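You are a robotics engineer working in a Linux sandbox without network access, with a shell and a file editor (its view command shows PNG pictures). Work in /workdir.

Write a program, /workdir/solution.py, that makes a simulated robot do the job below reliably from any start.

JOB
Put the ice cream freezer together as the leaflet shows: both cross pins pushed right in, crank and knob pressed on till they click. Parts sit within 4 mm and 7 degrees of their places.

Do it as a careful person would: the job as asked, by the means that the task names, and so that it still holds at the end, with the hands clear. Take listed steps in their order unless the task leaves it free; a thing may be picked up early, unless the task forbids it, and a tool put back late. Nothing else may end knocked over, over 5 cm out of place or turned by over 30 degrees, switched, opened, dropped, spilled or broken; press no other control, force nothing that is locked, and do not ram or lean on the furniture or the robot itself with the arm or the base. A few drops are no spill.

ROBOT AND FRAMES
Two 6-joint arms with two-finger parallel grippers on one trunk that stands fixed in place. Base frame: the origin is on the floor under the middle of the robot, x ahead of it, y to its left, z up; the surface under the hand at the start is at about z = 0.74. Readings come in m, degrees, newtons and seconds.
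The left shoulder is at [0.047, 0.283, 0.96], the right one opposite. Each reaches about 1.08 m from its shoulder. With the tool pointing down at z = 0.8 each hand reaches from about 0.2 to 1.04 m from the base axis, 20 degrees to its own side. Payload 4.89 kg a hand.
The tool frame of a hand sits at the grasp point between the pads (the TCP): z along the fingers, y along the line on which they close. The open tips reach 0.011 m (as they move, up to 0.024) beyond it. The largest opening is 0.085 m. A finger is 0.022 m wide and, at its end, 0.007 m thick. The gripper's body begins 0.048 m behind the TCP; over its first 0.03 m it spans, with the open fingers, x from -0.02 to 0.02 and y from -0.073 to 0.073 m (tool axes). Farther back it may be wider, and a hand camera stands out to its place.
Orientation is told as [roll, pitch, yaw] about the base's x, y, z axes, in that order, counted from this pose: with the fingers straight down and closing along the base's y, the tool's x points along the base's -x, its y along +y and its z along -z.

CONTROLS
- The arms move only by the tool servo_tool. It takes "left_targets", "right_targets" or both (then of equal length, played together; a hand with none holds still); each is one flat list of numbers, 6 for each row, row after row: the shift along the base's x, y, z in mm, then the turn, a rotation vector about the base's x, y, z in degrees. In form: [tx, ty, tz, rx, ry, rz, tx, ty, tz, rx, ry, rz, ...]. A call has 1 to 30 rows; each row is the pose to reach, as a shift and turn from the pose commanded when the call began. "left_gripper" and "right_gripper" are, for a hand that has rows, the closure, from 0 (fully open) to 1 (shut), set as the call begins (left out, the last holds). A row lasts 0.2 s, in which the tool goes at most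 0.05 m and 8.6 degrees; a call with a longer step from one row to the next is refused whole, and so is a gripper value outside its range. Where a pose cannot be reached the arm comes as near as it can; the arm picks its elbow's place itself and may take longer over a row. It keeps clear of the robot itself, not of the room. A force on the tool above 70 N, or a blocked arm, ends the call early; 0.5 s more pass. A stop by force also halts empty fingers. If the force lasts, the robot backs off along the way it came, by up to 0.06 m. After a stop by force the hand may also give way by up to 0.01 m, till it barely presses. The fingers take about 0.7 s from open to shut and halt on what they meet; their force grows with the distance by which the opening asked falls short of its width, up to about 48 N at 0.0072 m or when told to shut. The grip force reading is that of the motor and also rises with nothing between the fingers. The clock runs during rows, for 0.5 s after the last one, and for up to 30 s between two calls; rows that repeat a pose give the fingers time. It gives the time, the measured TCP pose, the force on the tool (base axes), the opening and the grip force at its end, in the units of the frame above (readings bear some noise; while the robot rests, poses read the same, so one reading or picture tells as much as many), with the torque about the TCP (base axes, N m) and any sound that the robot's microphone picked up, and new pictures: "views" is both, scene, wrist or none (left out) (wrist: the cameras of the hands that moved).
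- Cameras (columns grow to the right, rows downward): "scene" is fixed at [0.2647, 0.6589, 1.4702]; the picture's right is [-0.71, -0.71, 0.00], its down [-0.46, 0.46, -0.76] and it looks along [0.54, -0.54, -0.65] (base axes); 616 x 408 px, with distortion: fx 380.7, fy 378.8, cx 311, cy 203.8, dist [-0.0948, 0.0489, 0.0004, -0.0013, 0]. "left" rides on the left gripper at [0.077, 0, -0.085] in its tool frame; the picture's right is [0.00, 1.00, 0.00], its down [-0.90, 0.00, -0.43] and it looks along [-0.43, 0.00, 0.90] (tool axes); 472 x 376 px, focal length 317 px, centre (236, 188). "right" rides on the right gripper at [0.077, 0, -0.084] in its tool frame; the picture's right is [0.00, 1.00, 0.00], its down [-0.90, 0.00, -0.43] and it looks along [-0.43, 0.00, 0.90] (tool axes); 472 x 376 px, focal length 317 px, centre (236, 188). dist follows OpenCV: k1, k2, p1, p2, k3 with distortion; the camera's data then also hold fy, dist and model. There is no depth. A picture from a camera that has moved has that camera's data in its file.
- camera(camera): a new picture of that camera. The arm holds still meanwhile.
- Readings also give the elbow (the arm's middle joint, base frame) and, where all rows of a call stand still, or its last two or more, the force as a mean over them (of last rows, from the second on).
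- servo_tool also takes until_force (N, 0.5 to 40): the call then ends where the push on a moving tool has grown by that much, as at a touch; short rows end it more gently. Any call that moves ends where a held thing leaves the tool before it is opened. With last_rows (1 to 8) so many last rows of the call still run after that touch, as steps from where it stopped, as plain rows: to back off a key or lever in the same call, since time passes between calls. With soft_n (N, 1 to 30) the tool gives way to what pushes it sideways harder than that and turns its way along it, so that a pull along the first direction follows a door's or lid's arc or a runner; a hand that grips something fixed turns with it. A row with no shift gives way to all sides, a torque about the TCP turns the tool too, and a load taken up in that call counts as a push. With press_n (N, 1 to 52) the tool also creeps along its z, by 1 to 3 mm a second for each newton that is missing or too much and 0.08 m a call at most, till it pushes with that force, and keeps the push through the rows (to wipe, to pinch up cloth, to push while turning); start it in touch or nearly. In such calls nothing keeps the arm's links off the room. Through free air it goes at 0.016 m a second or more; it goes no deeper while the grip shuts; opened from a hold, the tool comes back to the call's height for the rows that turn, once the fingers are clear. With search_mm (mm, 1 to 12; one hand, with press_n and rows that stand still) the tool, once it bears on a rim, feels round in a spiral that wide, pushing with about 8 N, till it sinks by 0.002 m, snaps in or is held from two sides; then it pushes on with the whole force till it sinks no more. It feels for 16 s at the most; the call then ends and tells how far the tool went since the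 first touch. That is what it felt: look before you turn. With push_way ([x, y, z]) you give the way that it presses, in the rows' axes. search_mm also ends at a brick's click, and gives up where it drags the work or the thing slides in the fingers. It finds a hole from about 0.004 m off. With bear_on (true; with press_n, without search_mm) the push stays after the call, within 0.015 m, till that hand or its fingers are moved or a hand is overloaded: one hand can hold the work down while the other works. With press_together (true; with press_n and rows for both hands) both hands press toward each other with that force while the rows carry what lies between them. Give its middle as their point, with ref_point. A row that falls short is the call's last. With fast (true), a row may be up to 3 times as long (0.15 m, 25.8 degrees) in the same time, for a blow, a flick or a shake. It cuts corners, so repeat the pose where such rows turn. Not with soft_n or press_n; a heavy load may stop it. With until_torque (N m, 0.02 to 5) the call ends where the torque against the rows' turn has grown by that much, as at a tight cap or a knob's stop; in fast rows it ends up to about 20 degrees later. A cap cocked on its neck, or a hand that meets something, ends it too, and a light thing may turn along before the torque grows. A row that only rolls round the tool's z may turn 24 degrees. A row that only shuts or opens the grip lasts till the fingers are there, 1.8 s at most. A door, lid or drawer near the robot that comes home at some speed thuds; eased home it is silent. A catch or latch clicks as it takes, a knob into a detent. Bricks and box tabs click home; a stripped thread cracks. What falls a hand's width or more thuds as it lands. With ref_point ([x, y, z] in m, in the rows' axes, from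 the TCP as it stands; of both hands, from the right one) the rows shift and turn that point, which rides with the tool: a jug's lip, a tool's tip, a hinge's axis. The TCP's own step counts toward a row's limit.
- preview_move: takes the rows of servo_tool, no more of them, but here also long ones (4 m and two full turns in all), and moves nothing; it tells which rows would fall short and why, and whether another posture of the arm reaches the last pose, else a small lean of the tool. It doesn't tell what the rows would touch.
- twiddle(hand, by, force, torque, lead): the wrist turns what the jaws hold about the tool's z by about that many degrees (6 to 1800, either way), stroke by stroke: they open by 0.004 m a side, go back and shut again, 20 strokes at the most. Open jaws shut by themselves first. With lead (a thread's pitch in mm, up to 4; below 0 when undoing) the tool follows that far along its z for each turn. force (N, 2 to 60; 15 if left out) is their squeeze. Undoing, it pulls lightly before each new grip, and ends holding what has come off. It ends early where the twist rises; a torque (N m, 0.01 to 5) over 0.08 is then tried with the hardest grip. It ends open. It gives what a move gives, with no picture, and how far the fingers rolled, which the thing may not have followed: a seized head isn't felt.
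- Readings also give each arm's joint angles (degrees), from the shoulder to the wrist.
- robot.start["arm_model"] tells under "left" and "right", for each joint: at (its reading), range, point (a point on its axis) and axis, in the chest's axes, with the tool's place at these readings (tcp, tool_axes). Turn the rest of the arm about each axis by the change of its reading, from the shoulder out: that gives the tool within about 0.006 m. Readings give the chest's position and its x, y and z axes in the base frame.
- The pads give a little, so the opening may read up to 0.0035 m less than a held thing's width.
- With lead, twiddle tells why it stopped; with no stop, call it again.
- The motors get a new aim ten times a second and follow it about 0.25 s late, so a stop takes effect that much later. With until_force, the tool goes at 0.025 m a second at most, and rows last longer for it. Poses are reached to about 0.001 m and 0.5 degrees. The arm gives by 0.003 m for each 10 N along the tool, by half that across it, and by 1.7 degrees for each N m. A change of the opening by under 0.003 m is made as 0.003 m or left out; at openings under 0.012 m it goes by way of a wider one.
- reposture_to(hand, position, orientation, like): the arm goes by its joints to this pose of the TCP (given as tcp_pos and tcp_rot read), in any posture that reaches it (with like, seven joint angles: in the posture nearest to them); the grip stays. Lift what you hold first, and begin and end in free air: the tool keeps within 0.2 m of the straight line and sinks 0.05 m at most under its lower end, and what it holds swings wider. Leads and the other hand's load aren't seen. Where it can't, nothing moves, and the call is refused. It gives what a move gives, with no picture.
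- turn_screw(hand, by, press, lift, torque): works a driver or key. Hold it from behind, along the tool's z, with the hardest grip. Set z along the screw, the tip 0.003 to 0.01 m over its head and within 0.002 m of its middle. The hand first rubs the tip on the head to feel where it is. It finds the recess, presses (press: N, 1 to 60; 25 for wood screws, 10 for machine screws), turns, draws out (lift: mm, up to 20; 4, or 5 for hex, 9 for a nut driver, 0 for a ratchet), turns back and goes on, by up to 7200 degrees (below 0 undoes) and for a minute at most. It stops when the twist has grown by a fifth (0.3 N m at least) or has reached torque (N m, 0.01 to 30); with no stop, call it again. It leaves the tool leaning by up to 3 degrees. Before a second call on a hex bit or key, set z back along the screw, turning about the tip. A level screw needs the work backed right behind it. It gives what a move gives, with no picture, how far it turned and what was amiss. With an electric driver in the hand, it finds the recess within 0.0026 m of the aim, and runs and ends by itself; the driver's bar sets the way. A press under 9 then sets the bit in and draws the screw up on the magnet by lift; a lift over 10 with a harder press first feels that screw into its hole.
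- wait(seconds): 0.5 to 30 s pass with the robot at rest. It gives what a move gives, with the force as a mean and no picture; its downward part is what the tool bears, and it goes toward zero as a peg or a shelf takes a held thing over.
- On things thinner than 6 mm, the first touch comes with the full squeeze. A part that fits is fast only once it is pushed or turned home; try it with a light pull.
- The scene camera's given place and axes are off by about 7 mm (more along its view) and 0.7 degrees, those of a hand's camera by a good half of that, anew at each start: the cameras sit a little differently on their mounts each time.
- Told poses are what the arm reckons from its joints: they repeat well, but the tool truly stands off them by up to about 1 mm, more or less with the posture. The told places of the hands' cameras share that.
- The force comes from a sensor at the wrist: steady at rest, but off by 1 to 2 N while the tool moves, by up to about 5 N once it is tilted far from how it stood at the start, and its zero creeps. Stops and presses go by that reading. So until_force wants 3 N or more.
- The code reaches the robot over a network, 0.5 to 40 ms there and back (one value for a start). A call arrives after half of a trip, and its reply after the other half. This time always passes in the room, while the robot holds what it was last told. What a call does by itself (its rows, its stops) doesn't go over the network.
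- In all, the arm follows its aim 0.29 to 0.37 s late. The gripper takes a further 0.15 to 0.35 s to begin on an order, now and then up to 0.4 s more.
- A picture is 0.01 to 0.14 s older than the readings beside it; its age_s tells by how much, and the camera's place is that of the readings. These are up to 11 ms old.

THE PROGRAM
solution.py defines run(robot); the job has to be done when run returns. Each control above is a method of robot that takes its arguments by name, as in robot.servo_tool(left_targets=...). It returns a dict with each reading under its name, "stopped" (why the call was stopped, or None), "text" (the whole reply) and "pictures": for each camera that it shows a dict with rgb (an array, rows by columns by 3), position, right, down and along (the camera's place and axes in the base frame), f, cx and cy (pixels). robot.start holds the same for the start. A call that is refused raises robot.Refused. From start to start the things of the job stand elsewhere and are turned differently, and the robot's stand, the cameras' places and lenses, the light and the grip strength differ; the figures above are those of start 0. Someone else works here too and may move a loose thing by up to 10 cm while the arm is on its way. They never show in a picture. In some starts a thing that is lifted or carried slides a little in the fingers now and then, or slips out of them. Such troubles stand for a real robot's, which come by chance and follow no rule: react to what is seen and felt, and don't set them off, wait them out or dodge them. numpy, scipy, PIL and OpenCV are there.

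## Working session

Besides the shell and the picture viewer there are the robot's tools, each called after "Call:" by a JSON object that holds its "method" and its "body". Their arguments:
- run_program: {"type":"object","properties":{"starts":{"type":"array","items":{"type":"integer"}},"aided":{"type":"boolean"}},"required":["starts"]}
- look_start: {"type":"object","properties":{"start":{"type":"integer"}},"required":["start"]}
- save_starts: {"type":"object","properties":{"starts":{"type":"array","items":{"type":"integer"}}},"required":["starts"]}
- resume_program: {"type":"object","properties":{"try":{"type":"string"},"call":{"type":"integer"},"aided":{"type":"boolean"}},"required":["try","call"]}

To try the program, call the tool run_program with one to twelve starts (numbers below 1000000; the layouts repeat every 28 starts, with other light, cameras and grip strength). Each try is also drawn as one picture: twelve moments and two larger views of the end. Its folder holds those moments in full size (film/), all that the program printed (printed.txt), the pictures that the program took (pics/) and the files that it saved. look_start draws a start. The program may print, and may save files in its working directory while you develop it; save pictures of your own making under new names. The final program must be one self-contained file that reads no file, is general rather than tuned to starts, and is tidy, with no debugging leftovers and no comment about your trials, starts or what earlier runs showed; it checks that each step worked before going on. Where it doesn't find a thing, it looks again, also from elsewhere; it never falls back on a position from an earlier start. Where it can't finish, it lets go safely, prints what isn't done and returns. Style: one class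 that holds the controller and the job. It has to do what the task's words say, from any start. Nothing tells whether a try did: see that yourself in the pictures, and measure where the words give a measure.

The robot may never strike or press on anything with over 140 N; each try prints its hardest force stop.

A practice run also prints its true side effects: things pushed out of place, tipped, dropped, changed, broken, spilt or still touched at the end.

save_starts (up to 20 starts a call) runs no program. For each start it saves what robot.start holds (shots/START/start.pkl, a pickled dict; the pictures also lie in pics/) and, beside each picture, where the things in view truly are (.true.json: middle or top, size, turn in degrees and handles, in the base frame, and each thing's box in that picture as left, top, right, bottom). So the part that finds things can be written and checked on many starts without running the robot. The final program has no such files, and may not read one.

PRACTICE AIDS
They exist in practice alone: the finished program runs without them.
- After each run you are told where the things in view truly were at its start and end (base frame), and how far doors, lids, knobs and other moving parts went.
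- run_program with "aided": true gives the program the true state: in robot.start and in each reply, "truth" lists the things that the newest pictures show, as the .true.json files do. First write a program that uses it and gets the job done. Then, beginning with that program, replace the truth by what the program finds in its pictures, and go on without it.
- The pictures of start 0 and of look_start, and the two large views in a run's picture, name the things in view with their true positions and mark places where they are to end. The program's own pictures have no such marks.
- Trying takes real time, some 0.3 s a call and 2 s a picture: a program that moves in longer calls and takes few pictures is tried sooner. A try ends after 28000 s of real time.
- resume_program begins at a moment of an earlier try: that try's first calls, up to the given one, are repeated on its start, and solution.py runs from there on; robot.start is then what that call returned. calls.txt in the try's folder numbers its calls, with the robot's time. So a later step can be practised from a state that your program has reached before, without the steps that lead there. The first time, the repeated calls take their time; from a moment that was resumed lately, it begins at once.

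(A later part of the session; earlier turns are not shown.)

```bash
cd /workdir; ls runs | tail -12; grep -n "=====" runs/019_start7/log.txt | tail -4; sed -n '/===== install crank/,$p' runs/019_start7/log.txt | cut -c1-190 | head -70
```

```text
016_start0
017_start0
018_start2
018_start9
019_start0
019_start1
019_start3
019_start4
019_start5
019_start6
019_start7
019_start8
200:150 ===== install frame call 150 cpu 52.96
264:190 ===== install pin 1 call 190 cpu 55.05
289:208 ===== install pin 2 call 208 cpu 55.92
314:226 ===== install crank call 226 cpu 56.88
226 ===== install crank call 226 cpu 56.88
226 plan crank 2 17.41 right <723 -388 772 lean1 yaw2> <741 -330 771 lean2 yaw-60>
   [227] r13 g0.00 p 723.8 -387.5 931.8 r -1 1 2 F -0 -1 -0 w85.1  
228 track crank 0.93 1.00 [0.3 0.1 -0.1 0.5 0.1 -0.1] | err [-1.3 1.2 0.8] y2 t87 z738
   [229] r7 g0.64 p 724.3 -387.8 831.6 r 0 2 2 F -0 -0 -0 w30.4  
230 track crank 0.93 0.95 [0.6 0.2 0.1 0.0 -0.1 -0.1] | err [-0.8 1.3 0.8] y2 t87 z738
230 track crank 0.92 1.94 [-0.1 -0.0 0.0 -0.0 0.0 -0.0] | err [-0.9 1.3 0.8] y2 t87 z738
   [231] r6 u5 p 723.0 -387.9 772.0 r 0 2 2 F -1 -0 1 w30.4  
   [232] r4 g1.00 p 723.0 -388.0 772.2 r 0 2 2 F -0 -0 1 w9.1  
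232 closed 0.01 0.01 [-0.2 -0.4 0.8]
233 gripped 0.77 [0.2 0.2 0.4 -0.0 0.2 0.1]
   [234] r5  p 722.8 -387.9 800.9 r 0 2 2 F -1 -0 -1 w9.1  
235 load crank 0.75 0.75  | err [-0.0 1.4 0.5] y2 t89 z767
   [236] r13  p 740.9 -329.1 802.2 r -0 2 -60 F -1 -0 -1 w9.1  
237 load crank 0.76 0.76  | err [5.0 2.2 0.8] y-60 t88 z768
   [238] r3 u4 p 741.1 -329.5 771.7 r -0 2 -60 F -1 0 0 w9.1 TOUCH 
238 set [0.3 0.0 -0.4 -0.1 0.3 0.2] [-1.2 0.3 0.5]
   [239] r4 g0.64 p 741.1 -329.5 771.7 r -0 2 -60 F -1 0 0 w30.0  
   [240] r6  p 741.5 -331.0 832.5 r -0 2 -60 F -0 -0 -1 w30.0  
241 track crank 0.87 0.64 [0.2 0.5 0.1 -0.1 0.0 -0.0] | err [5.3 2.6 0.8] y-60 t87 z738
241 plan crank 1 10.68 right <699 -316 768 lean40 yaw29> <765 -287 774 lean50 yaw-60>
   [242] r25 g0.00 p 665.9 -336.2 913.7 r 2 -40 29 F -1 2 1 w85.1  
243 track crank 0.71 1.00 [-0.3 0.0 0.0 0.0 0.1 0.4] | err [5.2 2.6 0.9] y-60 t87 z738
   [244] r7 g0.51 p 666.8 -336.5 813.8 r 2 -40 29 F -0 2 1 w41.6  
245 track crank 0.63 1.00 [-0.6 0.2 0.2 -0.2 -0.0 0.3] | err [4.8 2.8 1.1] y-60 t87 z738
245 track crank 0.67 2.00 [0.2 -0.1 0.0 -0.1 0.1 -0.3] | err [4.8 2.7 1.1] y-60 t87 z738
   [246] r6 u5 p 698.1 -315.8 768.8 r 2 -40 30 F -0 2 1 w41.6  
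   [247] r4 g1.00 p 698.1 -315.8 768.8 r 2 -40 30 F -0 2 1 w26.0  
247 closed 0.03 0.03 [-0.5 2.2 1.5]
248 gripped 0.57 [-0.5 -0.5 0.1 -0.3 0.3 -0.4]
   [249] r5  p 698.4 -315.6 798.3 r 2 -40 29 F -1 2 -1 w26.0  
250 load crank 0.62 0.62  | err [3.9 2.9 0.9] y-60 t87 z767
   [251] r23  p 765.5 -287.5 804.1 r 1 50 -60 F 1 -1 -2 w26.0  
252 load crank 0.74 0.83 [0.8 -0.0 1.2 0.7 1.8 -0.3] | err [-0.5 -0.3 0.4] y-150 t2 z768
   [253] r3 u4 p 764.6 -286.0 776.0 r -0 48 -60 F 1 -1 0 w26.0 TOUCH 
253 set [-0.5 0.1 2.5 -0.1 0.1 0.1] [0.6 -1.3 0.2]
   [254] r4 g0.51 p 764.6 -286.0 776.0 r -0 48 -60 F 1 -1 -1 w41.2  
   [255] r6  p 787.2 -324.5 816.4 r -0 48 -60 F 1 -0 -2 w41.2  
256 track crank 0.87 1.01 [-0.7 -0.3 0.1 0.0 0.0 0.5] | err [-0.5 -1.2 0.6] y-149 t0 z740
256 plan crank 0 1.34 right <754 -274 773 lean10 yaw1> <817 29 955 lean10 yaw60>
   [257] r22 g0.00 p 743.8 -274.3 932.1 r -0 -10 0 F -0 1 0 w85.1  
258 track crank 0.87 1.00 [-0.5 0.9 -0.1 -0.1 -0.0 0.3] | err [-0.9 -0.4 0.6] y-149 t0 z740
   [259] r7 g0.44 p 742.5 -273.4 831.9 r 0 -10 1 F -1 0 0 w47.1  
260 track crank 0.92 1.00 [0.0 0.3 0.1 -0.0 -0.1 0.0] | err [-0.9 -0.2 0.6] y-149 t0 z740
260 track crank 0.91 2.00 [0.0 -0.1 -0.0 -0.0 -0.0 -0.0] | err [-0.9 -0.2 0.6] y-149 t0 z740
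   [261] r5 u5 p 753.0 -272.8 773.0 r -0 -10 1 F -1 0 1 w47.1  
   [262] r4 g1.00 p 753.1 -273.0 773.7 r -0 -10 1 F -2 0 2 w26.0  
262 closed 0.03 0.03 [-1.9 0.3 1.9]
263 gripped 0.46 [-0.3 0.1 0.4 0.5 0.0 -1.5]
   [264] r5  p 753.1 -273.1 802.9 r -0 -10 1 F -1 -0 -0 w0.0  the held thing left the tool 
264 !!!! RuntimeError('the crank slipped out')
   [265] r4  p 752.7 -273.2 843.1 r 0 -10 1 F -1 0 -0 w0.0  
   [266] r10 g0.00 p 621.5 -288.9 1007.3 r 0 0 0 F -1 -0 0 w85.1  
   [268] r13 g0.00 p 701.3 -185.0 1007.2 r -0 0 -75 F -1 -0 0 w85.1  
269 seek crank 0.80 <754 -260 740 lean0 yaw46>
269 plan crank 0 1.39 right <750 -261 773 lean10 yaw16> <817 29 955 lean10 yaw60>
   [270] r19 g0.00 p 740.3 -264.2 931.6 r 0 -10 16 F -0 0 -0 w85.1  
271 track crank 0.85 1.00 [-0.1 -0.1 0.1 -0.0 0.1 0.1] | err [-0.7 0.1 0.6] y-134 t0 z740
   [272] r7 g0.44 p 739.9 -263.6 832.1 r 0 -10 16 F -1 0 0 w47.1  
273 track crank 0.90 1.00 [-0.1 0.0 0.2 -0.0 -0.0 0.0] | err [-0.9 0.1 0.8] y-134 t0 z740
273 track crank 0.90 2.00 [0.0 -0.0 0.0 0.0 -0.0 -0.0] | err [-0.8 0.1 0.7] y-134 t0 z740
   [274] r5 u5 p 749.4 -260.9 772.8 r -0 -10 16 F -1 1 0 w47.1  
   [275] r4 g1.00 p 749.4 -261.0 773.3 r -0 -10 16 F -0 0 1 w26.0  
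275 closed 0.03 0.03 [-0.5 0.4 1.2]
276 gripped 0.51 [-0.4 -0.0 0.3 0.6 -0.2 -1.4]
   [277] r5  p 750.1 -261.2 802.6 r -0 -10 16 F -1 0 0 w26.0  
278 load crank 0.52 0.89 [-0.6 0.3 0.7 -0.3 -0.2 -1.0] | err [-0.5 0.3 0.7] y-137 t1 z769
   [279] r20  p 817.9 29.0 1002.9 r -0 -9 63 F -0 0 -1 w26.0  
280 load crank 0.87 0.87  | err [-0.6 -0.1 0.1] y-90 t1 z970
280 track tub 0.78 0.41 [-0.1 -0.7 0.1 -0.0 0.0 0.2] | err [-0.5 -0.7 0.1] y-90 t0 z740
```

```bash
cd /workdir; sed -n '/===== install knob/,$p' runs/019_start7/log.txt | cut -c1-230 | head -40; echo; sed -n '/===== install knob/,$p' runs/019_start3/log.txt | cut -c1-230 | head -34
```

```text
(no output)
```

```bash
cd /workdir; sed -n '/^280 load crank/,$p' runs/019_start7/log.txt | cut -c1-260 | head -40; echo; grep -n "fell short" runs/019_start3/log.txt | head -3; grep -B12 -A10 -m1 "fell short" runs/019_start3/log.txt | cut -c1-260
```

```text
280 load crank 0.87 0.87  | err [-0.6 -0.1 0.1] y-90 t1 z970
280 track tub 0.78 0.41 [-0.1 -0.7 0.1 -0.0 0.0 0.2] | err [-0.5 -0.7 0.1] y-90 t0 z740
280 track frame 0.88 0.54 [-0.2 -0.2 -0.3 -0.0 -0.1 -0.1] | err [-0.6 -0.0 0.2] y90 t0 z898
   [281] r4 u4 p 817.9 28.1 980.4 r -0 -9 63 F -0 0 0 w26.0  
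282 load crank 0.87 0.87  | err [-1.4 -0.8 0.7] y-90 t1 z947
282 track tub 0.83 0.39 [0.3 -0.0 0.0 -0.1 -0.1 0.0] | err [-0.4 -0.6 0.1] y-90 t0 z740
282 track frame 0.92 0.37 [-0.0 -0.0 -0.0 0.1 0.1 0.1] | err [-0.5 0.1 0.2] y90 t0 z898
   [283] r4 u4 p 818.3 28.3 957.2 r -1 -9 63 F 0 -0 1 w26.0 TOUCH 
283 insert crank 2.15 [0.2 -0.2 0.9]
   [284] r4 g0.61 p 818.3 28.3 957.2 r -1 -9 63 F 0 -0 1 w34.0  
   [285] r5  p 814.1 19.5 1016.6 r -1 -9 63 F -1 0 -0 w34.0  
286 track crank 0.84 1.01 [0.1 0.5 0.4 0.2 -0.6 -0.7] | err [-0.5 -0.8 1.5] y-90 t0 z924
   [287] r26 g1.00 p 817.7 30.6 992.0 r 0 0 -90 F -0 0 0 w0.0  
   [288] r3 u4 p 821.2 31.9 970.8 r -0 -0 -90 F 0 0 0 w0.0  
   [289] r8 p12 p 820.5 31.6 970.5 r 0 -0 -90 F 1 1 11 w0.0  
289 press 12 -2.95
   [290] r8 p22 p 820.3 31.8 970.3 r 0 -0 -90 F 0 0 21 w0.0  
290 press 22 -3.15
   [291] r8 p32 p 820.5 31.8 969.4 r 1 0 -90 F 0 -0 30 w0.0  {'heard': 'snap'}
291 press 32 -4.05
   [292] r7  p 818.6 30.7 985.1 r 0 -0 -90 F 0 -0 -0 w0.0  {'right hand out of reach, approached as far as the arm can': 'row 5 (row 5: joint 3 at its end (1 is at the shoulder); short by 0.01 m and 0.0 degrees)'}
292 !!!! RuntimeError(' the arm fell short')
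292 plan crank 0 1.65 right <817 28 958 lean10 yaw60> <817 28 955 lean10 yaw60>
   [293] r29 g0.00 p 804.5 17.2 1118.0 r -1 -10 60 F -0 -0 0 w85.1  
294 track crank 0.85 1.00 [-1.1 -0.6 -2.6 -0.1 0.8 0.4] | err [-1.4 -0.4 0.1] y-90 t0 z923
   [295] r7 g0.44 p 811.6 18.4 1014.3 r 0 -10 60 F 0 0 -0 w47.1  
296 track crank 0.86 1.00 [0.5 0.6 0.2 -0.1 -0.1 0.0] | err [-0.9 0.2 0.4] y-90 t0 z923
296 track crank 0.86 2.00 [-0.2 -0.1 0.1 -0.0 0.0 -0.1] | err [-1.1 0.1 0.5] y-90 t0 z923
   [297] r5 u5 p 816.8 28.4 955.8 r 0 -10 60 F -1 -0 -0 w47.1  
   [298] r4 g1.00 p 817.3 28.2 956.3 r -0 -10 60 F 1 -1 1 w25.6  
298 closed 0.03 0.03 [1.4 -0.9 0.6]
299 gripped 0.72 [-0.1 -0.3 0.5 0.2 0.2 -1.7]
   [300] r5  p 817.7 28.0 984.9 r 0 -10 60 F 0 -0 -17 w25.6  
301 load crank 0.76 0.84 [-0.1 0.1 0.4 -1.2 -0.7 -0.4] | err [0.3 -0.3 0.9] y-92 t0 z951
   [302] r5  p 818.1 28.3 1003.0 r 1 -9 62 F -1 0 -18 w25.6  
303 load crank 0.84 0.84  | err [-1.3 -0.8 1.0] y-90 t1 z969
303 track tub 0.23 0.39 [-1.0 3.2 -0.1 -0.2 0.2 0.1] | err [0.6 -1.6 -33.9] y-87 t0 z773
303 track tub 0.24 0.42 [-2.8 5.0 0.0 0.5 0.7 2.1] | err [0.6 -1.6 -33.9] y-87 t0 z773
303 seek tub 0.17 <908 -35 740 lean1 yaw-84>
303 !!!! RuntimeError('the tub is not where it was')

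443:321 !!!! RuntimeError(' the arm fell short')
   [313] r4 g0.61 p 836.0 -10.1 957.9 r -1 -10 58 F -0 -0 1 w34.0  
   [314] r6  p 829.3 -18.0 1017.0 r -1 -10 58 F -0 0 0 w34.0  
315 track crank 0.81 1.01 [-0.4 0.3 0.8 -0.0 -0.7 -0.4] | err [1.1 -0.9 2.6] y-95 t0 z924
   [316] r26 g1.00 p 836.8 -7.9 995.2 r 0 0 -90 F -0 0 1 w0.0  
   [317] r3 u4 p 837.0 -7.8 972.2 r 0 0 -90 F -1 0 3 w0.0  
   [318] r8 p12 p 837.0 -7.7 972.0 r 0 0 -90 F -1 0 10 w0.0  
318 press 12 -2.65
   [319] r8 p22 p 836.8 -7.8 971.9 r 1 0 -90 F -1 0 21 w0.0  
319 press 22 -2.75
   [320] r8 p32 p 836.9 -7.8 970.6 r 1 0 -90 F -1 -0 30 w0.0  {'heard': 'snap'}
320 press 32 -4.05
   [321] r7  p 835.7 -8.2 989.3 r -0 0 -90 F -1 0 1 w0.0  {'right hand out of reach, approached as far as the arm can': 'row 5 (row 5: joint 3 at its end (1 is at the shoulder); short by 0.007 m and 0.0 degrees)'}
321 !!!! RuntimeError(' the arm fell short')
321 plan crank 0 1.57 right <835 -11 959 lean11 yaw55> <836 -11 956 lean10 yaw55>
   [322] r28 g0.00 p 826.5 -19.8 1118.6 r -1 -11 55 F -1 0 1 w84.8  
323 track crank 0.80 1.00 [0.4 -0.1 -3.2 -0.1 0.9 0.1] | err [1.6 -0.0 0.7] y-95 t0 z923
   [324] r7 g0.44 p 829.6 -20.1 1015.5 r 0 -10 55 F -0 0 0 w46.8  
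325 track crank 0.83 1.00 [-0.0 -0.0 0.3 -0.1 -0.1 0.1] | err [1.6 -0.1 0.9] y-95 t0 z923
325 track crank 0.85 2.00 [-0.0 -0.0 0.0 0.0 0.0 -0.0] | err [1.6 -0.1 1.0] y-95 t0 z923
   [326] r5 u5 p 835.7 -11.6 956.5 r 0 -10 55 F -1 -0 1 w46.8  
   [327] r4 g1.00 p 835.6 -11.2 956.9 r -0 -10 55 F -1 -0 1 w26.0  
327 closed 0.03 0.03 [-0.5 -0.2 1.0]
328 gripped 0.49 [-0.3 0.1 0.3 0.7 0.0 -1.1]
```

```bash
cd /workdir; for s in 0 4 6; do echo "--- $s"; sed -n '/===== install paddle 1/,/!!!!/p' runs/019_start$s/log.txt | cut -c1-170 | grep -v "track tub" | head -34; done
```

```text
--- 0
99 ===== install paddle 1 call 99 cpu 49.18
99 plan paddle 1 0 2.04 left <955 385 862 lean30 yaw10> <723 77 872 lean30 yaw-0>
   [100] r23 g0.00 p 419.7 -599.7 1120.5 r 0 -0 0 F -0 -0 1 w85.1  
   [101] l19 g0.00 p 925.0 380.1 1013.2 r -0 -30 10 F -1 -1 -1 w85.1  
102 track paddle 1 0.88 0.79 [-1.1 0.1 1.4 0.1 0.5 -1.6] | err [-1.3 -1.1 -0.0] y-80 t0 z754
   [103] l7 g0.65 p 924.9 380.8 914.5 r 0 -30 8 F -1 -1 -1 w30.0  
104 track paddle 1 0.84 0.60 [0.0 0.5 -0.0 -0.1 -0.0 1.6] | err [-1.3 -0.6 -0.0] y-80 t0 z754
104 track paddle 1 0.84 1.39 [0.0 -0.2 0.0 -0.0 -0.0 -0.4] | err [-1.3 -0.7 -0.0] y-80 t0 z754
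   [105] l5 u5 p 954.9 385.7 863.3 r 0 -30 10 F -1 -0 -0 w30.0  
   [106] l4 g1.00 p 954.9 385.7 863.3 r 0 -30 10 F -1 -1 -0 w13.9  
106 closed 0.01 0.01 [-1.4 -0.8 -0.2]
107 gripped 0.46 [0.9 0.1 -0.1 0.0 -0.1 -0.2]
   [108] l5  p 954.7 385.7 892.9 r 0 -30 10 F -1 -1 -1 w13.9  
109 load paddle 1 0.53 0.53  | err [0.5 -0.7 -0.5] y-80 t0 z784
   [110] l27  p 721.8 76.8 1006.8 r 0 -30 0 F -1 -1 -1 w13.9  
111 load paddle 1 0.50 0.50  | err [-0.4 -0.3 -0.4] y-89 t0 z898
111 track dasher 0.73 0.60 [0.7 -0.2 -0.2 0.0 -0.2 0.2] | err [0.2 -0.2 -0.3] y-90 t0 z758
   [112] l5 u4 p 721.5 76.0 958.5 r 0 -30 0 F -1 -1 -0 w13.9  
113 load paddle 1 0.47 0.47  | err [0.2 -0.1 0.1] y-89 t0 z849
113 track dasher 0.76 0.44 [0.3 -0.2 0.2 0.0 -0.1 0.2] | err [0.4 -0.4 -0.3] y-90 t0 z758
   [114] l4 u4 p 721.7 76.0 948.4 r 0 -30 1 F -1 -1 -2 w13.9 TOUCH 
115 load paddle 1 0.40 0.48 [5.1 0.4 -1.9 0.1 1.4 0.9] | err [4.4 0.4 -1.9] y-89 t1 z839
115 insert paddle 1 74.95 [-1.3 -1.1 -1.6]
   [116] l3  p 721.7 76.1 960.8 r 0 -30 1 F -1 -1 -1 w13.9  
117 load paddle 1 0.48 0.48  | err [4.5 0.2 -2.5] y-89 t1 z851
117 track dasher 0.76 0.46 [-0.4 0.1 -0.1 0.0 0.1 -0.4] | err [0.5 -0.5 -0.3] y-90 t0 z758
   [118] l4 u4 p 716.2 76.3 950.9 r 0 -31 -1 F -1 -1 1 w13.9 TOUCH 
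119 load paddle 1 0.45 0.45  | err [4.7 0.0 -1.7] y-90 t1 z842
119 insert paddle 1 77.48 [-0.9 -0.7 0.6]
   [120] l2  p 716.3 76.1 960.2 r 0 -31 -1 F -1 -1 -1 w13.9  
121 load paddle 1 0.43 0.43  | err [4.6 0.4 -1.5] y-90 t1 z851
121 track dasher 0.77 0.39 [0.1 0.2 -0.1 0.1 0.0 0.3] | err [0.6 -0.1 -0.4] y-90 t0 z758
   [122] l4 u4 p 717.9 75.9 947.3 r 0 -31 -0 F -1 -1 -2 w13.9 TOUCH 
123 load paddle 1 0.45 0.45  | err [4.2 0.2 -2.4] y-90 t1 z838
--- 4
76 ===== install paddle 1 call 76 cpu 56.83
76 plan paddle 1 0 1.72 left <965 361 862 lean30 yaw8> <770 28 871 lean30 yaw1>
   [77] l13 g0.00 p 935.0 357.4 1013.4 r 0 -30 8 F 0 -3 -0 w85.3  
78 track paddle 1 1.00 0.79 [-1.5 -0.8 1.4 0.1 0.0 -0.2] | err [-1.4 -1.4 -0.0] y-82 t0 z754
   [79] l7 g0.65 p 933.4 356.3 914.9 r 0 -30 8 F 0 -3 0 w30.2  
80 track paddle 1 0.93 0.51 [-0.3 -0.1 -0.1 0.0 -0.0 1.3] | err [-1.7 -1.5 -0.1] y-82 t0 z754
80 track paddle 1 0.95 1.61 [0.3 0.1 -0.0 0.0 0.0 0.0] | err [-1.4 -1.4 -0.1] y-82 t0 z754
   [81] l5 u5 p 963.4 359.7 862.9 r 0 -30 9 F -0 -3 0 w30.2  
   [82] l4 g1.00 p 963.4 359.7 862.9 r 0 -30 9 F 0 -3 0 w14.0  
82 closed 0.01 0.01 [0.1 -2.9 0.1]
83 gripped 0.98 [0.3 0.2 -0.0 0.0 -0.0 -0.5]
   [84] l5  p 963.5 359.7 892.8 r 0 -30 9 F 0 -3 -0 w14.0  
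85 load paddle 1 0.88 1.00 [1.9 -0.1 -0.6 0.3 -1.7 0.8] | err [2.0 -0.1 -0.7] y-82 t0 z784
   [86] l27  p 768.7 27.7 1007.4 r -0 -28 0 F 0 -3 -0 w14.0  
87 load paddle 1 0.91 0.91  | err [1.9 -0.7 -0.6] y-91 t2 z898
87 track dasher 0.79 0.56 [0.2 0.8 -0.0 0.1 -0.1 0.2] | err [0.6 -0.4 -0.5] y91 t0 z758
   [88] l5 u4 p 768.6 27.7 959.5 r -0 -28 0 F -0 -3 0 w14.0  
89 load paddle 1 0.67 0.67  | err [1.7 -0.6 -0.4] y-91 t2 z850
89 track dasher 0.82 0.35 [-0.1 -0.0 0.0 -0.0 0.1 -0.1] | err [0.4 -0.4 -0.5] y91 t0 z758
   [90] l4 u4 p 769.0 27.1 951.0 r -0 -28 0 F -0 -3 1 w14.0 TOUCH 
91 load paddle 1 0.54 0.54  | err [2.3 -0.8 -1.0] y-91 t2 z842
91 insert paddle 1 78.77 [-0.2 -3.1 0.6]
   [92] l2  p 768.8 27.5 959.6 r -0 -28 0 F -0 -3 -1 w14.0  
93 load paddle 1 0.69 0.69  | err [1.9 -1.0 -0.7] y-91 t2 z850
93 track dasher 0.81 0.36 [0.2 0.2 0.1 -0.0 -0.0 0.5] | err [-0.4 -0.3 -0.5] y91 t0 z758
   [94] l4 u4 p 769.2 27.0 951.0 r -0 -28 2 F 1 -3 2 w14.0 TOUCH 
95 load paddle 1 0.60 0.60  | err [2.6 -0.8 -0.9] y-89 t2 z842
95 insert paddle 1 78.83 [0.7 -2.8 1.5]
   [96] l2  p 769.1 27.2 959.3 r -0 -28 2 F 0 -3 -1 w14.0  
97 load paddle 1 0.83 0.83  | err [2.3 -1.1 -0.8] y-89 t2 z850
97 track dasher 0.81 0.36 [0.2 0.2 0.0 0.0 -0.0 0.2] | err [-0.1 -1.0 -0.5] y91 t0 z758
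   [98] l4 u4 p 770.5 27.7 951.2 r -0 -28 2 F -0 -4 1 w14.0 TOUCH 
99 load paddle 1 0.74 0.74  | err [2.8 -0.6 -0.7] y-89 t2 z842
99 insert paddle 1 79.01 [-0.4 -3.5 1.0]
--- 6
74 ===== install paddle 1 call 74 cpu 43.71
74 plan paddle 1 0 1.75 left <887 336 862 lean30 yaw-9> <742 17 872 lean30 yaw1>
   [75] l12 g0.00 p 857.5 341.5 1014.0 r -0 -30 -9 F 2 -0 -1 w85.2  
76 track paddle 1 0.99 0.79 [-0.7 -0.3 1.3 0.2 0.1 0.1] | err [-2.4 -0.1 -0.0] y-99 t0 z754
   [77] l7 g0.65 p 856.5 340.4 915.1 r 0 -30 -9 F 2 0 -1 w29.6  
78 track paddle 1 0.99 0.56 [0.3 -0.3 -0.0 0.0 -0.0 1.0] | err [-2.2 -0.3 -0.1] y-99 t0 z754
78 track paddle 1 0.98 1.35 [-0.0 0.2 0.0 0.1 -0.0 -0.1] | err [-2.2 -0.2 -0.1] y-99 t0 z754
   [79] l5 u5 p 886.0 334.6 862.8 r 0 -30 -8 F 2 0 -1 w29.6  
   [80] l4 g1.00 p 885.9 334.6 862.8 r 0 -30 -8 F 2 -0 -1 w14.0  
80 closed 0.01 0.01 [1.8 -0.1 -0.8]
81 gripped 0.61 [0.4 -0.0 -0.1 0.0 -0.1 -0.4]
   [82] l5  p 886.5 335.1 893.0 r 0 -30 -8 F 2 0 -2 w14.0  
83 load paddle 1 0.65 0.65  | err [-1.4 -0.4 0.2] y-99 t0 z784
   [84] l26  p 741.4 17.5 1007.1 r -0 -30 1 F 2 -0 -1 w14.0  
85 load paddle 1 0.46 0.54 [0.4 -0.0 -0.1 0.4 -0.7 0.1] | err [-0.4 0.7 0.1] y-90 t0 z898
85 track dasher 0.55 0.59 [0.1 0.2 0.2 0.1 -0.0 -0.3] | err [0.4 0.9 -0.5] y-116 t0 z758
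   [86] l5 u4 p 741.4 18.1 959.1 r -1 -29 1 F 1 -0 -1 w14.0  
87 load paddle 1 0.47 0.47  | err [-0.4 -0.0 0.2] y-90 t1 z850
87 track dasher 0.55 0.40 [0.0 0.1 0.0 -0.0 0.1 0.3] | err [0.4 1.1 -0.5] y-116 t0 z758
   [88] l4 u4 p 741.1 17.5 950.7 r -0 -29 2 F 2 -0 0 w14.0 TOUCH 
89 load paddle 1 0.46 0.46  | err [-0.2 0.4 -0.4] y-90 t1 z842
89 insert paddle 1 78.88 [2.4 -0.5 0.2]
   [90] l2  p 741.2 17.4 958.7 r -1 -29 2 F 2 -0 -2 w14.0  
91 load paddle 1 0.48 0.48  | err [-0.4 0.6 -0.2] y-90 t1 z850
91 track dasher 0.52 0.40 [-0.2 0.3 0.1 -0.0 -0.0 -0.4] | err [0.3 0.4 -0.5] y-116 t0 z758
   [92] l4 u4 p 742.1 17.6 951.0 r -0 -29 2 F 1 -1 -1 w14.0 TOUCH 
93 load paddle 1 0.45 0.45  | err [-0.2 -0.2 -0.3] y-90 t2 z842
93 insert paddle 1 79.18 [1.1 -0.8 -0.8]
   [94] l2  p 741.5 18.3 958.8 r -0 -29 2 F 2 -0 -2 w14.0  
95 load paddle 1 0.49 0.49  | err [0.2 0.4 -0.2] y-90 t2 z850
95 track dasher 0.60 0.40 [-0.2 0.3 0.1 -0.0 0.0 -0.6] | err [0.2 0.5 -0.5] y-116 t0 z758
   [96] l4 u4 p 741.6 17.8 950.7 r -0 -29 0 F 2 -1 -0 w14.0 TOUCH 
97 load paddle 1 0.46 0.46  | err [-0.2 0.2 -0.4] y-91 t1 z842
97 insert paddle 1 78.86 [2.2 -1.0 -0.4]
```

```bash
cd /workdir; for s in 0 4; do echo "--- $s"; sed -n '/===== install paddle 1/,/!!!!/p' runs/019_start$s/log.txt | cut -c1-130 | grep -A2 "TOUCH" | grep -v "^--" | tail -18;  sed -n '/===== install paddle 1/,/!!!!/p' runs/019_start$s/log.txt | grep "track dasher" | tail -6; done; grep -h "insert paddle" runs/019_start{1,3,5,7,8}/log.txt;  sed -n '/===== install dasher/,/===== install paddle/p' runs/019_start6/log.txt | cut -c1-130 | tail -22
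```

```text
--- 0
   [122] l4 u4 p 717.9 75.9 947.3 r 0 -31 -0 F -1 -1 -2 w13.9 TOUCH 
123 load paddle 1 0.45 0.45  | err [4.2 0.2 -2.4] y-90 t1 z838
123 insert paddle 1 73.95 [-0.9 -1.0 -1.9]
   [126] l4 u4 p 714.6 76.9 950.9 r 0 -32 -1 F -1 -1 -0 w13.9 TOUCH 
127 load paddle 1 0.46 0.46  | err [4.3 0.0 -1.9] y-90 t1 z842
127 insert paddle 1 77.55 [-0.9 -0.7 -0.2]
   [130] l4 u4 p 714.3 78.1 950.9 r 0 -31 -2 F -1 -2 -0 w13.9 TOUCH 
131 load paddle 1 0.47 0.47  | err [4.4 0.2 -2.1] y-92 t1 z842
131 insert paddle 1 77.55 [-0.8 -1.6 -0.1]
   [134] l4 u4 p 715.1 75.8 950.5 r -0 -31 -2 F -1 -1 1 w13.9 TOUCH 
135 load paddle 1 0.46 0.46  | err [5.3 -0.1 -2.2] y-92 t0 z842
135 insert paddle 1 77.14 [-0.8 -0.9 0.7]
   [138] l4 u4 p 717.4 76.5 947.1 r 0 -32 -2 F -1 -1 -2 w13.9 TOUCH 
139 load paddle 1 0.46 0.46  | err [5.0 -0.5 -2.5] y-91 t1 z838
139 insert paddle 1 73.75 [-1.1 -1.4 -1.7]
   [142] l4 u4 p 711.8 77.7 950.6 r 0 -31 -2 F -1 -1 0 w13.9 TOUCH 
143 load paddle 1 0.45 0.45  | err [5.1 -0.4 -2.2] y-92 t1 z842
143 insert paddle 1 77.20 [-1.0 -0.6 0.4]
121 track dasher 0.77 0.39 [0.1 0.2 -0.1 0.1 0.0 0.3] | err [0.6 -0.1 -0.4] y-90 t0 z758
125 track dasher 0.75 0.41 [-0.5 0.4 0.1 -0.0 0.0 -0.4] | err [1.0 0.2 -0.4] y-92 t0 z758
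129 track dasher 0.81 0.35 [-0.3 -0.1 -0.2 -0.0 -0.1 -1.3] | err [0.7 0.1 -0.4] y-92 t0 z758
133 track dasher 0.77 0.36 [0.1 0.1 0.1 0.0 -0.0 0.2] | err [0.6 -0.0 -0.4] y-91 t0 z758
137 track dasher 0.80 0.38 [0.1 -0.0 0.1 -0.0 0.0 -0.1] | err [0.7 0.3 -0.4] y-91 t0 z758
141 track dasher 0.73 0.40 [-0.2 0.1 -0.2 -0.0 0.0 -0.3] | err [0.5 0.4 -0.4] y-93 t0 z758
--- 4
   [98] l4 u4 p 770.5 27.7 951.2 r -0 -28 2 F -0 -4 1 w14.0 TOUCH 
99 load paddle 1 0.74 0.74  | err [2.8 -0.6 -0.7] y-89 t2 z842
99 insert paddle 1 79.01 [-0.4 -3.5 1.0]
   [102] l4 u4 p 768.2 27.8 951.1 r -0 -28 1 F 0 -3 1 w14.0 TOUCH 
103 load paddle 1 0.81 0.81  | err [2.5 -0.3 -1.0] y-90 t2 z842
103 insert paddle 1 78.90 [0.1 -3.3 1.1]
   [106] l4 u4 p 769.5 29.5 954.7 r -0 -28 1 F -0 -3 0 w14.0 TOUCH 
107 load paddle 1 0.74 0.74  | err [2.2 -0.4 -1.5] y-90 t3 z845
107 insert paddle 1 82.53 [-0.2 -2.9 0.1]
   [110] l4 u4 p 769.6 27.3 948.9 r -1 -30 2 F 0 -3 0 w14.0 TOUCH 
111 load paddle 1 0.63 0.63  | err [0.8 -0.5 -0.9] y-89 t0 z840
111 insert paddle 1 77.19 [0.0 -2.6 0.1]
   [114] l4 u4 p 772.3 26.5 949.2 r -1 -30 2 F -0 -3 -0 w14.0 TOUCH 
115 load paddle 1 0.71 0.71  | err [1.6 -0.8 -1.2] y-88 t1 z841
115 insert paddle 1 77.43 [-0.2 -3.2 -0.4]
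   [118] l4 u4 p 767.5 27.6 950.7 r -0 -30 2 F 0 -3 0 w14.0 TOUCH 
119 load paddle 1 0.73 0.73  | err [0.4 -1.0 -0.6] y-88 t1 z842
119 insert paddle 1 78.92 [0.1 -3.4 0.5]
97 track dasher 0.81 0.36 [0.2 0.2 0.0 0.0 -0.0 0.2] | err [-0.1 -1.0 -0.5] y91 t0 z758
101 track dasher 0.80 0.38 [-0.1 -0.0 0.0 -0.1 -0.0 -0.5] | err [-0.1 -0.9 -0.5] y91 t0 z758
105 track dasher 0.80 0.35 [0.0 0.2 0.1 0.0 0.0 0.3] | err [-0.2 -0.7 -0.5] y91 t0 z758
109 track dasher 0.72 0.35 [0.2 0.0 -0.1 0.0 -0.0 0.2] | err [0.1 -0.9 -0.5] y91 t0 z758
113 track dasher 0.80 0.36 [0.0 0.0 -0.1 0.0 0.0 0.1] | err [0.0 -0.9 -0.5] y91 t0 z758
117 track dasher 0.82 0.39 [0.3 -0.1 -0.0 -0.0 -0.1 0.1] | err [0.2 -0.9 -0.5] y91 t0 z758
118 insert paddle 1 48.16 [0.4 -2.4 -1.5]
136 insert paddle 2 48.00 [0.2 -1.8 -0.6]
88 insert paddle 1 47.88 [0.1 0.2 -1.3]
106 insert paddle 2 48.39 [0.1 0.0 -1.1]
89 insert paddle 1 76.23 [0.6 -0.9 -1.1]
92 insert paddle 1 48.94 [1.0 -0.7 -0.5]
110 insert paddle 2 47.84 [0.8 -0.3 -1.2]
107 insert paddle 1 76.36 [-0.2 -0.7 0.5]
110 insert paddle 1 48.43 [0.5 -0.1 0.8]
128 insert paddle 2 48.10 [0.4 1.0 1.7]
97 insert paddle 1 76.94 [-0.5 1.8 0.5]
100 insert paddle 1 47.90 [-1.1 0.8 1.1]
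118 insert paddle 2 48.07 [-0.4 0.3 1.3]
60 track dasher 0.64 1.95 [-0.1 0.0 0.0 -0.0 0.0 -0.0] | err [-0.9 0.9 0.1] y-149 t0 z740
   [61] l5 u5 p 993.0 306.8 914.2 r 0 -20 -19 F 1 0 -0 w40.0  
   [62] l4 g1.00 p 993.0 306.8 914.3 r 0 -20 -19 F 1 0 -0 w10.0  
62 closed 0.01 0.01 [1.4 0.2 -0.3]
63 gripped 0.50 [0.2 0.5 0.1 0.1 -0.3 -0.1]
   [64] l5  p 992.9 306.6 944.5 r 0 -20 -19 F 1 0 -2 w10.0  
65 load dasher 0.51 0.51  | err [-1.2 0.7 0.3] y-149 t0 z770
   [66] l24  p 745.8 40.0 1076.4 r -0 -20 14 F 1 -0 -2 w10.0  
67 load dasher 0.57 0.57  | err [-1.7 -0.5 0.2] y-115 t0 z902
67 track tub 0.85 0.57 [-0.5 0.1 0.5 -0.0 0.0 0.2] | err [-1.5 -0.2 -0.5] y-91 t0 z740
67 track can 0.84 0.72 [0.2 0.0 -0.9 -0.0 -0.0 -0.3] | err [-1.0 0.2 -1.1] y-38 t0 z754
   [68] l4 u4 p 744.4 40.2 1054.1 r -0 -20 14 F 1 -0 -2 w9.6  
69 load dasher 0.59 0.59  | err [-1.6 -0.2 0.2] y-116 t0 z879
69 track tub 0.86 0.63 [-0.2 -0.1 0.1 -0.0 0.1 0.1] | err [-1.4 -0.2 -0.4] y-91 t0 z740
69 track can 0.93 0.69 [0.4 0.1 -0.0 0.0 -0.1 -0.2] | err [-0.7 0.3 -1.0] y-38 t0 z754
   [70] l9 u4 p 746.2 39.7 932.6 r -0 -20 14 F 1 -0 -0 w9.6 TOUCH 
70 insert dasher 0.57 [1.0 -0.5 -0.5]
   [71] l4 g0.79 p 746.2 39.7 932.6 r -0 -20 14 F 1 -0 -1 w18.0  
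   [72] l5  p 726.8 35.1 988.5 r -0 -20 14 F 1 -0 -1 w18.0  
   [73] l2 g0.00 p 726.8 35.2 988.7 r -0 -20 14 F 1 -0 -1 w85.2  
74 track dasher 0.61 0.57 [1.0 0.3 -0.7 0.1 -0.2 1.8] | err [0.3 0.6 -0.4] y-116 t0 z758
74 ===== install paddle 1 call 74 cpu 43.71
```

```bash
cd /workdir/dev; cat show.py; OMP_NUM_THREADS=1 python show.py 019_start4 83 83r 85 85r 89 91 cols=3 sc=1.2
```

```text
# show.py RUN call [call...] [after|before|raw] [crop=NAME:size] [sc=2] [cols=2] : overlays
from lib import *
def records(run):
    run=glob.glob(f'/workdir/runs/{run}')[0]; R=load(run+'/records.pkl')
    pics=[f for f in sorted(glob.glob(run+'/pics/*.png'),key=lambda f:int(os.path.basename(f).split('_')[0])) if 'scene' not in f]
    pics=pics[len(pics)-len(R):]
    for r,f in zip(R,pics): r['file']=f
    return {r['call']:r for r in R}
def view_of(r):
    T=r['told']; v=make_view(dict(rgb=np.array(Image.open(r['file']).convert('RGB')),position=T[:3,3],right=T[:3,0],down=T[:3,1],along=T[:3,2],f=r['focal'],cx=r['centre'][0]+.5,cy=r['centre'][1]+.5),r['hand'],r['tool'],r['opening'])
    mount(v,r['mounting']); return v
def things_of(r,when='after'):
    out={}
    for n,(T,f,l,*_) in r[when].items():
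        if not l: out[n]=thing(n.split()[0],T); out[n].name=n; out[n].fitted=f
    return out
if __name__=='__main__':
    R=records(sys.argv[1]); o=dict(x.split('=') for x in sys.argv[2:] if '=' in x); ims=[]
    for c in [x for x in sys.argv[2:] if '=' not in x]:
        mode='raw' if c.endswith('r') else 'before' if c.endswith('b') else 'after'
        r=R[int(c.rstrip('rb'))]; v=view_of(r); th=things_of(r,'after' if mode=='raw' else mode); crop=None; L=list(th.values())
        if 'crop' in o:
            n,size=o['crop'].replace('_',' ').split(':'); L.sort(key=lambda t:t.name!=n); crop=(int(size),int(size))
        ims.append(overlay(v,L,float(o.get('sc',1.4)),crop,float(o.get('gamma',0.8)),mode!='raw'))
    montage(ims,min(len(ims),int(o.get('cols',2))))
```

View /workdir/dev/v.png

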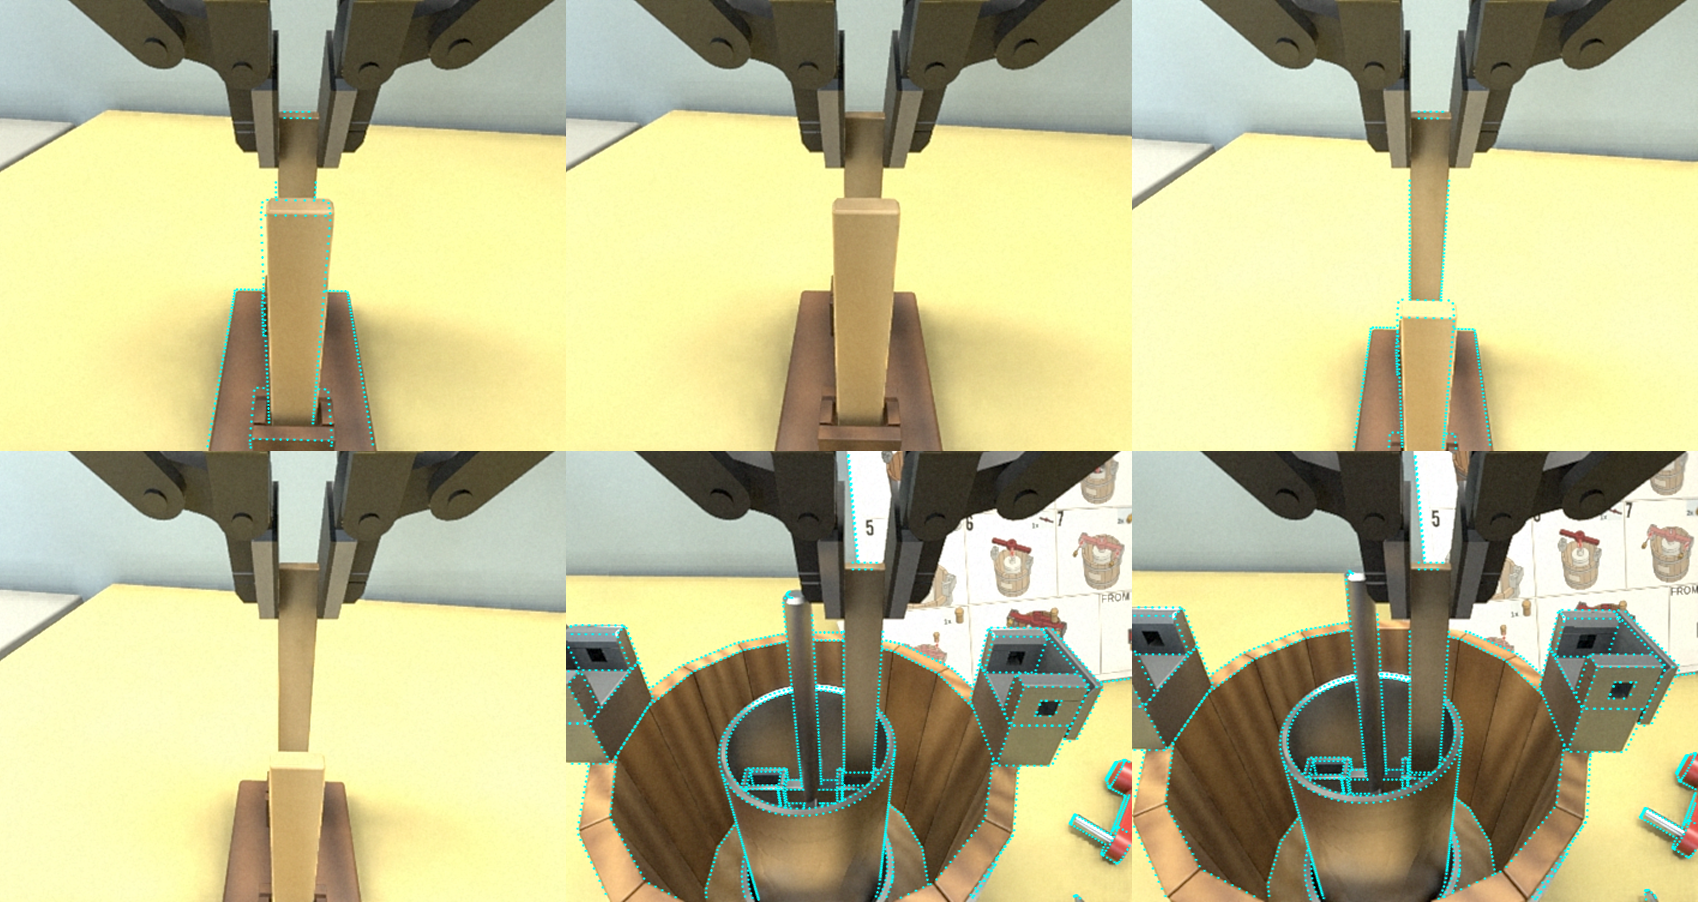

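```bash
cd /workdir; cat > solution.py <<'EOF'
import numpy as np
def run(robot):
    r = robot.wait(seconds=0.5)
    f0 = np.array(r.get('left_mean force', r['left_wrist_force'])); t0 = np.array(r['left_torque'])
    print(r['left_tcp_pos'], f0, t0)
    def step(d):
        r = robot.servo_tool(left_targets=(list(d)+[0,0,0])*4)
        f = np.array(r.get('left_mean force', r['left_wrist_force']))-f0
        print(np.round(np.array(r['left_tcp_pos'])*1000,1), np.round(f,1), np.round((np.array(r['left_torque'])-t0)*1000), r['left_width'], r['stopped'] or '')
        return f
    for k in range(16):
        f = step((0,0,-2))
        if np.linalg.norm(f) > 16: break
    robot.camera(camera='left')
EOF
```

```text
(no output)
```

Call:
{"method": "resume_program", "body": {"try": "019_start0", "call": 113, "aided": true}}

```text
start 0: the program ran to its end; ended at 273 s after 18 calls; force stops 0; side effects: freezer slat1 is still touched; freezer dasher is still touched; picture: runs/020_start0/film.png
truly, at the start (base frame, m): ice cream freezer tub middle [1.026, 0.148, 0.828], turned 56.0 degrees; cream can middle [0.715, 0.322, 0.798], turned -132.0 degrees; freezer dasher middle [0.758, 0.118, 0.831], turned -166.0 degrees; beech paddle middle [0.909, 0.378, 0.804], turned -80.0 degrees; beech paddle middle [0.965, 0.388, 0.804], turned -80.0 degrees; can lid middle [0.67, 0.475, 0.756], turned 10.0 degrees; crank frame middle [0.923, -0.14, 0.752], turned -99.0 degrees; cross pin middle [0.688, -0.102, 0.748], turned -168.0 degrees; cross pin middle [0.811, -0.056, 0.748], turned 111.0 degrees; freezer crank middle [0.845, -0.241, 0.752], turned 97.0 degrees; crank knob middle [0.779, -0.315, 0.753], turned 3.0 degrees
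truly, at the end (base frame, m): ice cream freezer tub middle [0.731, 0.1, 0.828], turned -90.0 degrees; cream can middle [0.731, 0.1, 0.812], turned 165.0 degrees; freezer dasher middle [0.731, 0.101, 0.849], turned -90.0 degrees; beech paddle middle [0.909, 0.378, 0.804], turned -80.0 degrees; beech paddle middle [0.731, 0.077, 0.868], turned -89.0 degrees; can lid middle [0.67, 0.475, 0.756], turned 10.0 degrees; crank frame middle [0.923, -0.14, 0.752], turned -99.0 degrees; cross pin middle [0.688, -0.102, 0.748], turned -168.0 degrees; cross pin middle [0.811, -0.056, 0.748], turned 111.0 degrees; freezer crank middle [0.845, -0.241, 0.752], turned 97.0 degrees; paddle holder middle [0.937, 0.383, 0.758], turned -80.0 degrees
[0.7215, 0.0763, 0.9584] [-1.3  -0.94 -0.37] [ 0.12 -0.19  0.04]
[721.5  76.1 956.5] [ 0.1  0.  -0.1] [ 30. -20.  10.] 0.0139 
[721.7  76.1 954.3] [ 0.1  0.  -0.1] [ 10. -10.  20.] 0.0139 
[721.5  76.1 952.4] [ 0.   0.1 -0.1] [ 10. -20.  10.] 0.0139 
[721.4  76.  950.8] [-0.1  0.   0.1] [-50. -30. -30.] 0.0139 
[721.4  75.8 949.1] [-0.3 -0.4  0.1] [ 30. -50.  20.] 0.0139 
[721.5  75.6 948.6] [ 0.  -0.5  2.6] [110. -90.   0.] 0.0139 
[721.3  76.4 944.7] [ 0.1 -0.3 -0.6] [  10. -120.  -10.] 0.0139 
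[721.5  76.5 942.6] [ 0.1 -0.5 -0.4] [ 30. -40.   0.] 0.0139 
[721.4  76.6 940.6] [ 0.1 -0.4 -0.3] [ 50. -20.  10.] 0.0139 
[721.4  76.5 938.6] [ 0.2 -0.3  0. ] [40. 10.  0.] 0.0139 
[721.1  76.3 936.6] [ 0.2 -0.2  0. ] [ 30. -60.   0.] 0.0139 
[721.2  76.4 934.8] [ 0.4 -0.1  0.2] [ 30.  20. -10.] 0.0139 
[721.3  76.3 932.7] [0.2 0.1 0.2] [ 10. -20. -20.] 0.0139 
[721.   76.  930.9] [ 0.2 -0.1  0.2] [ 60. -50.  10.] 0.0139 
[720.9  76.3 929. ] [-0.1 -0.   0.5] [ 40. -40.   0.] 0.0139 
[721.  76. 927.] [ 0.3 -0.1  0.7] [70. 20. 10.] 0.0139
```

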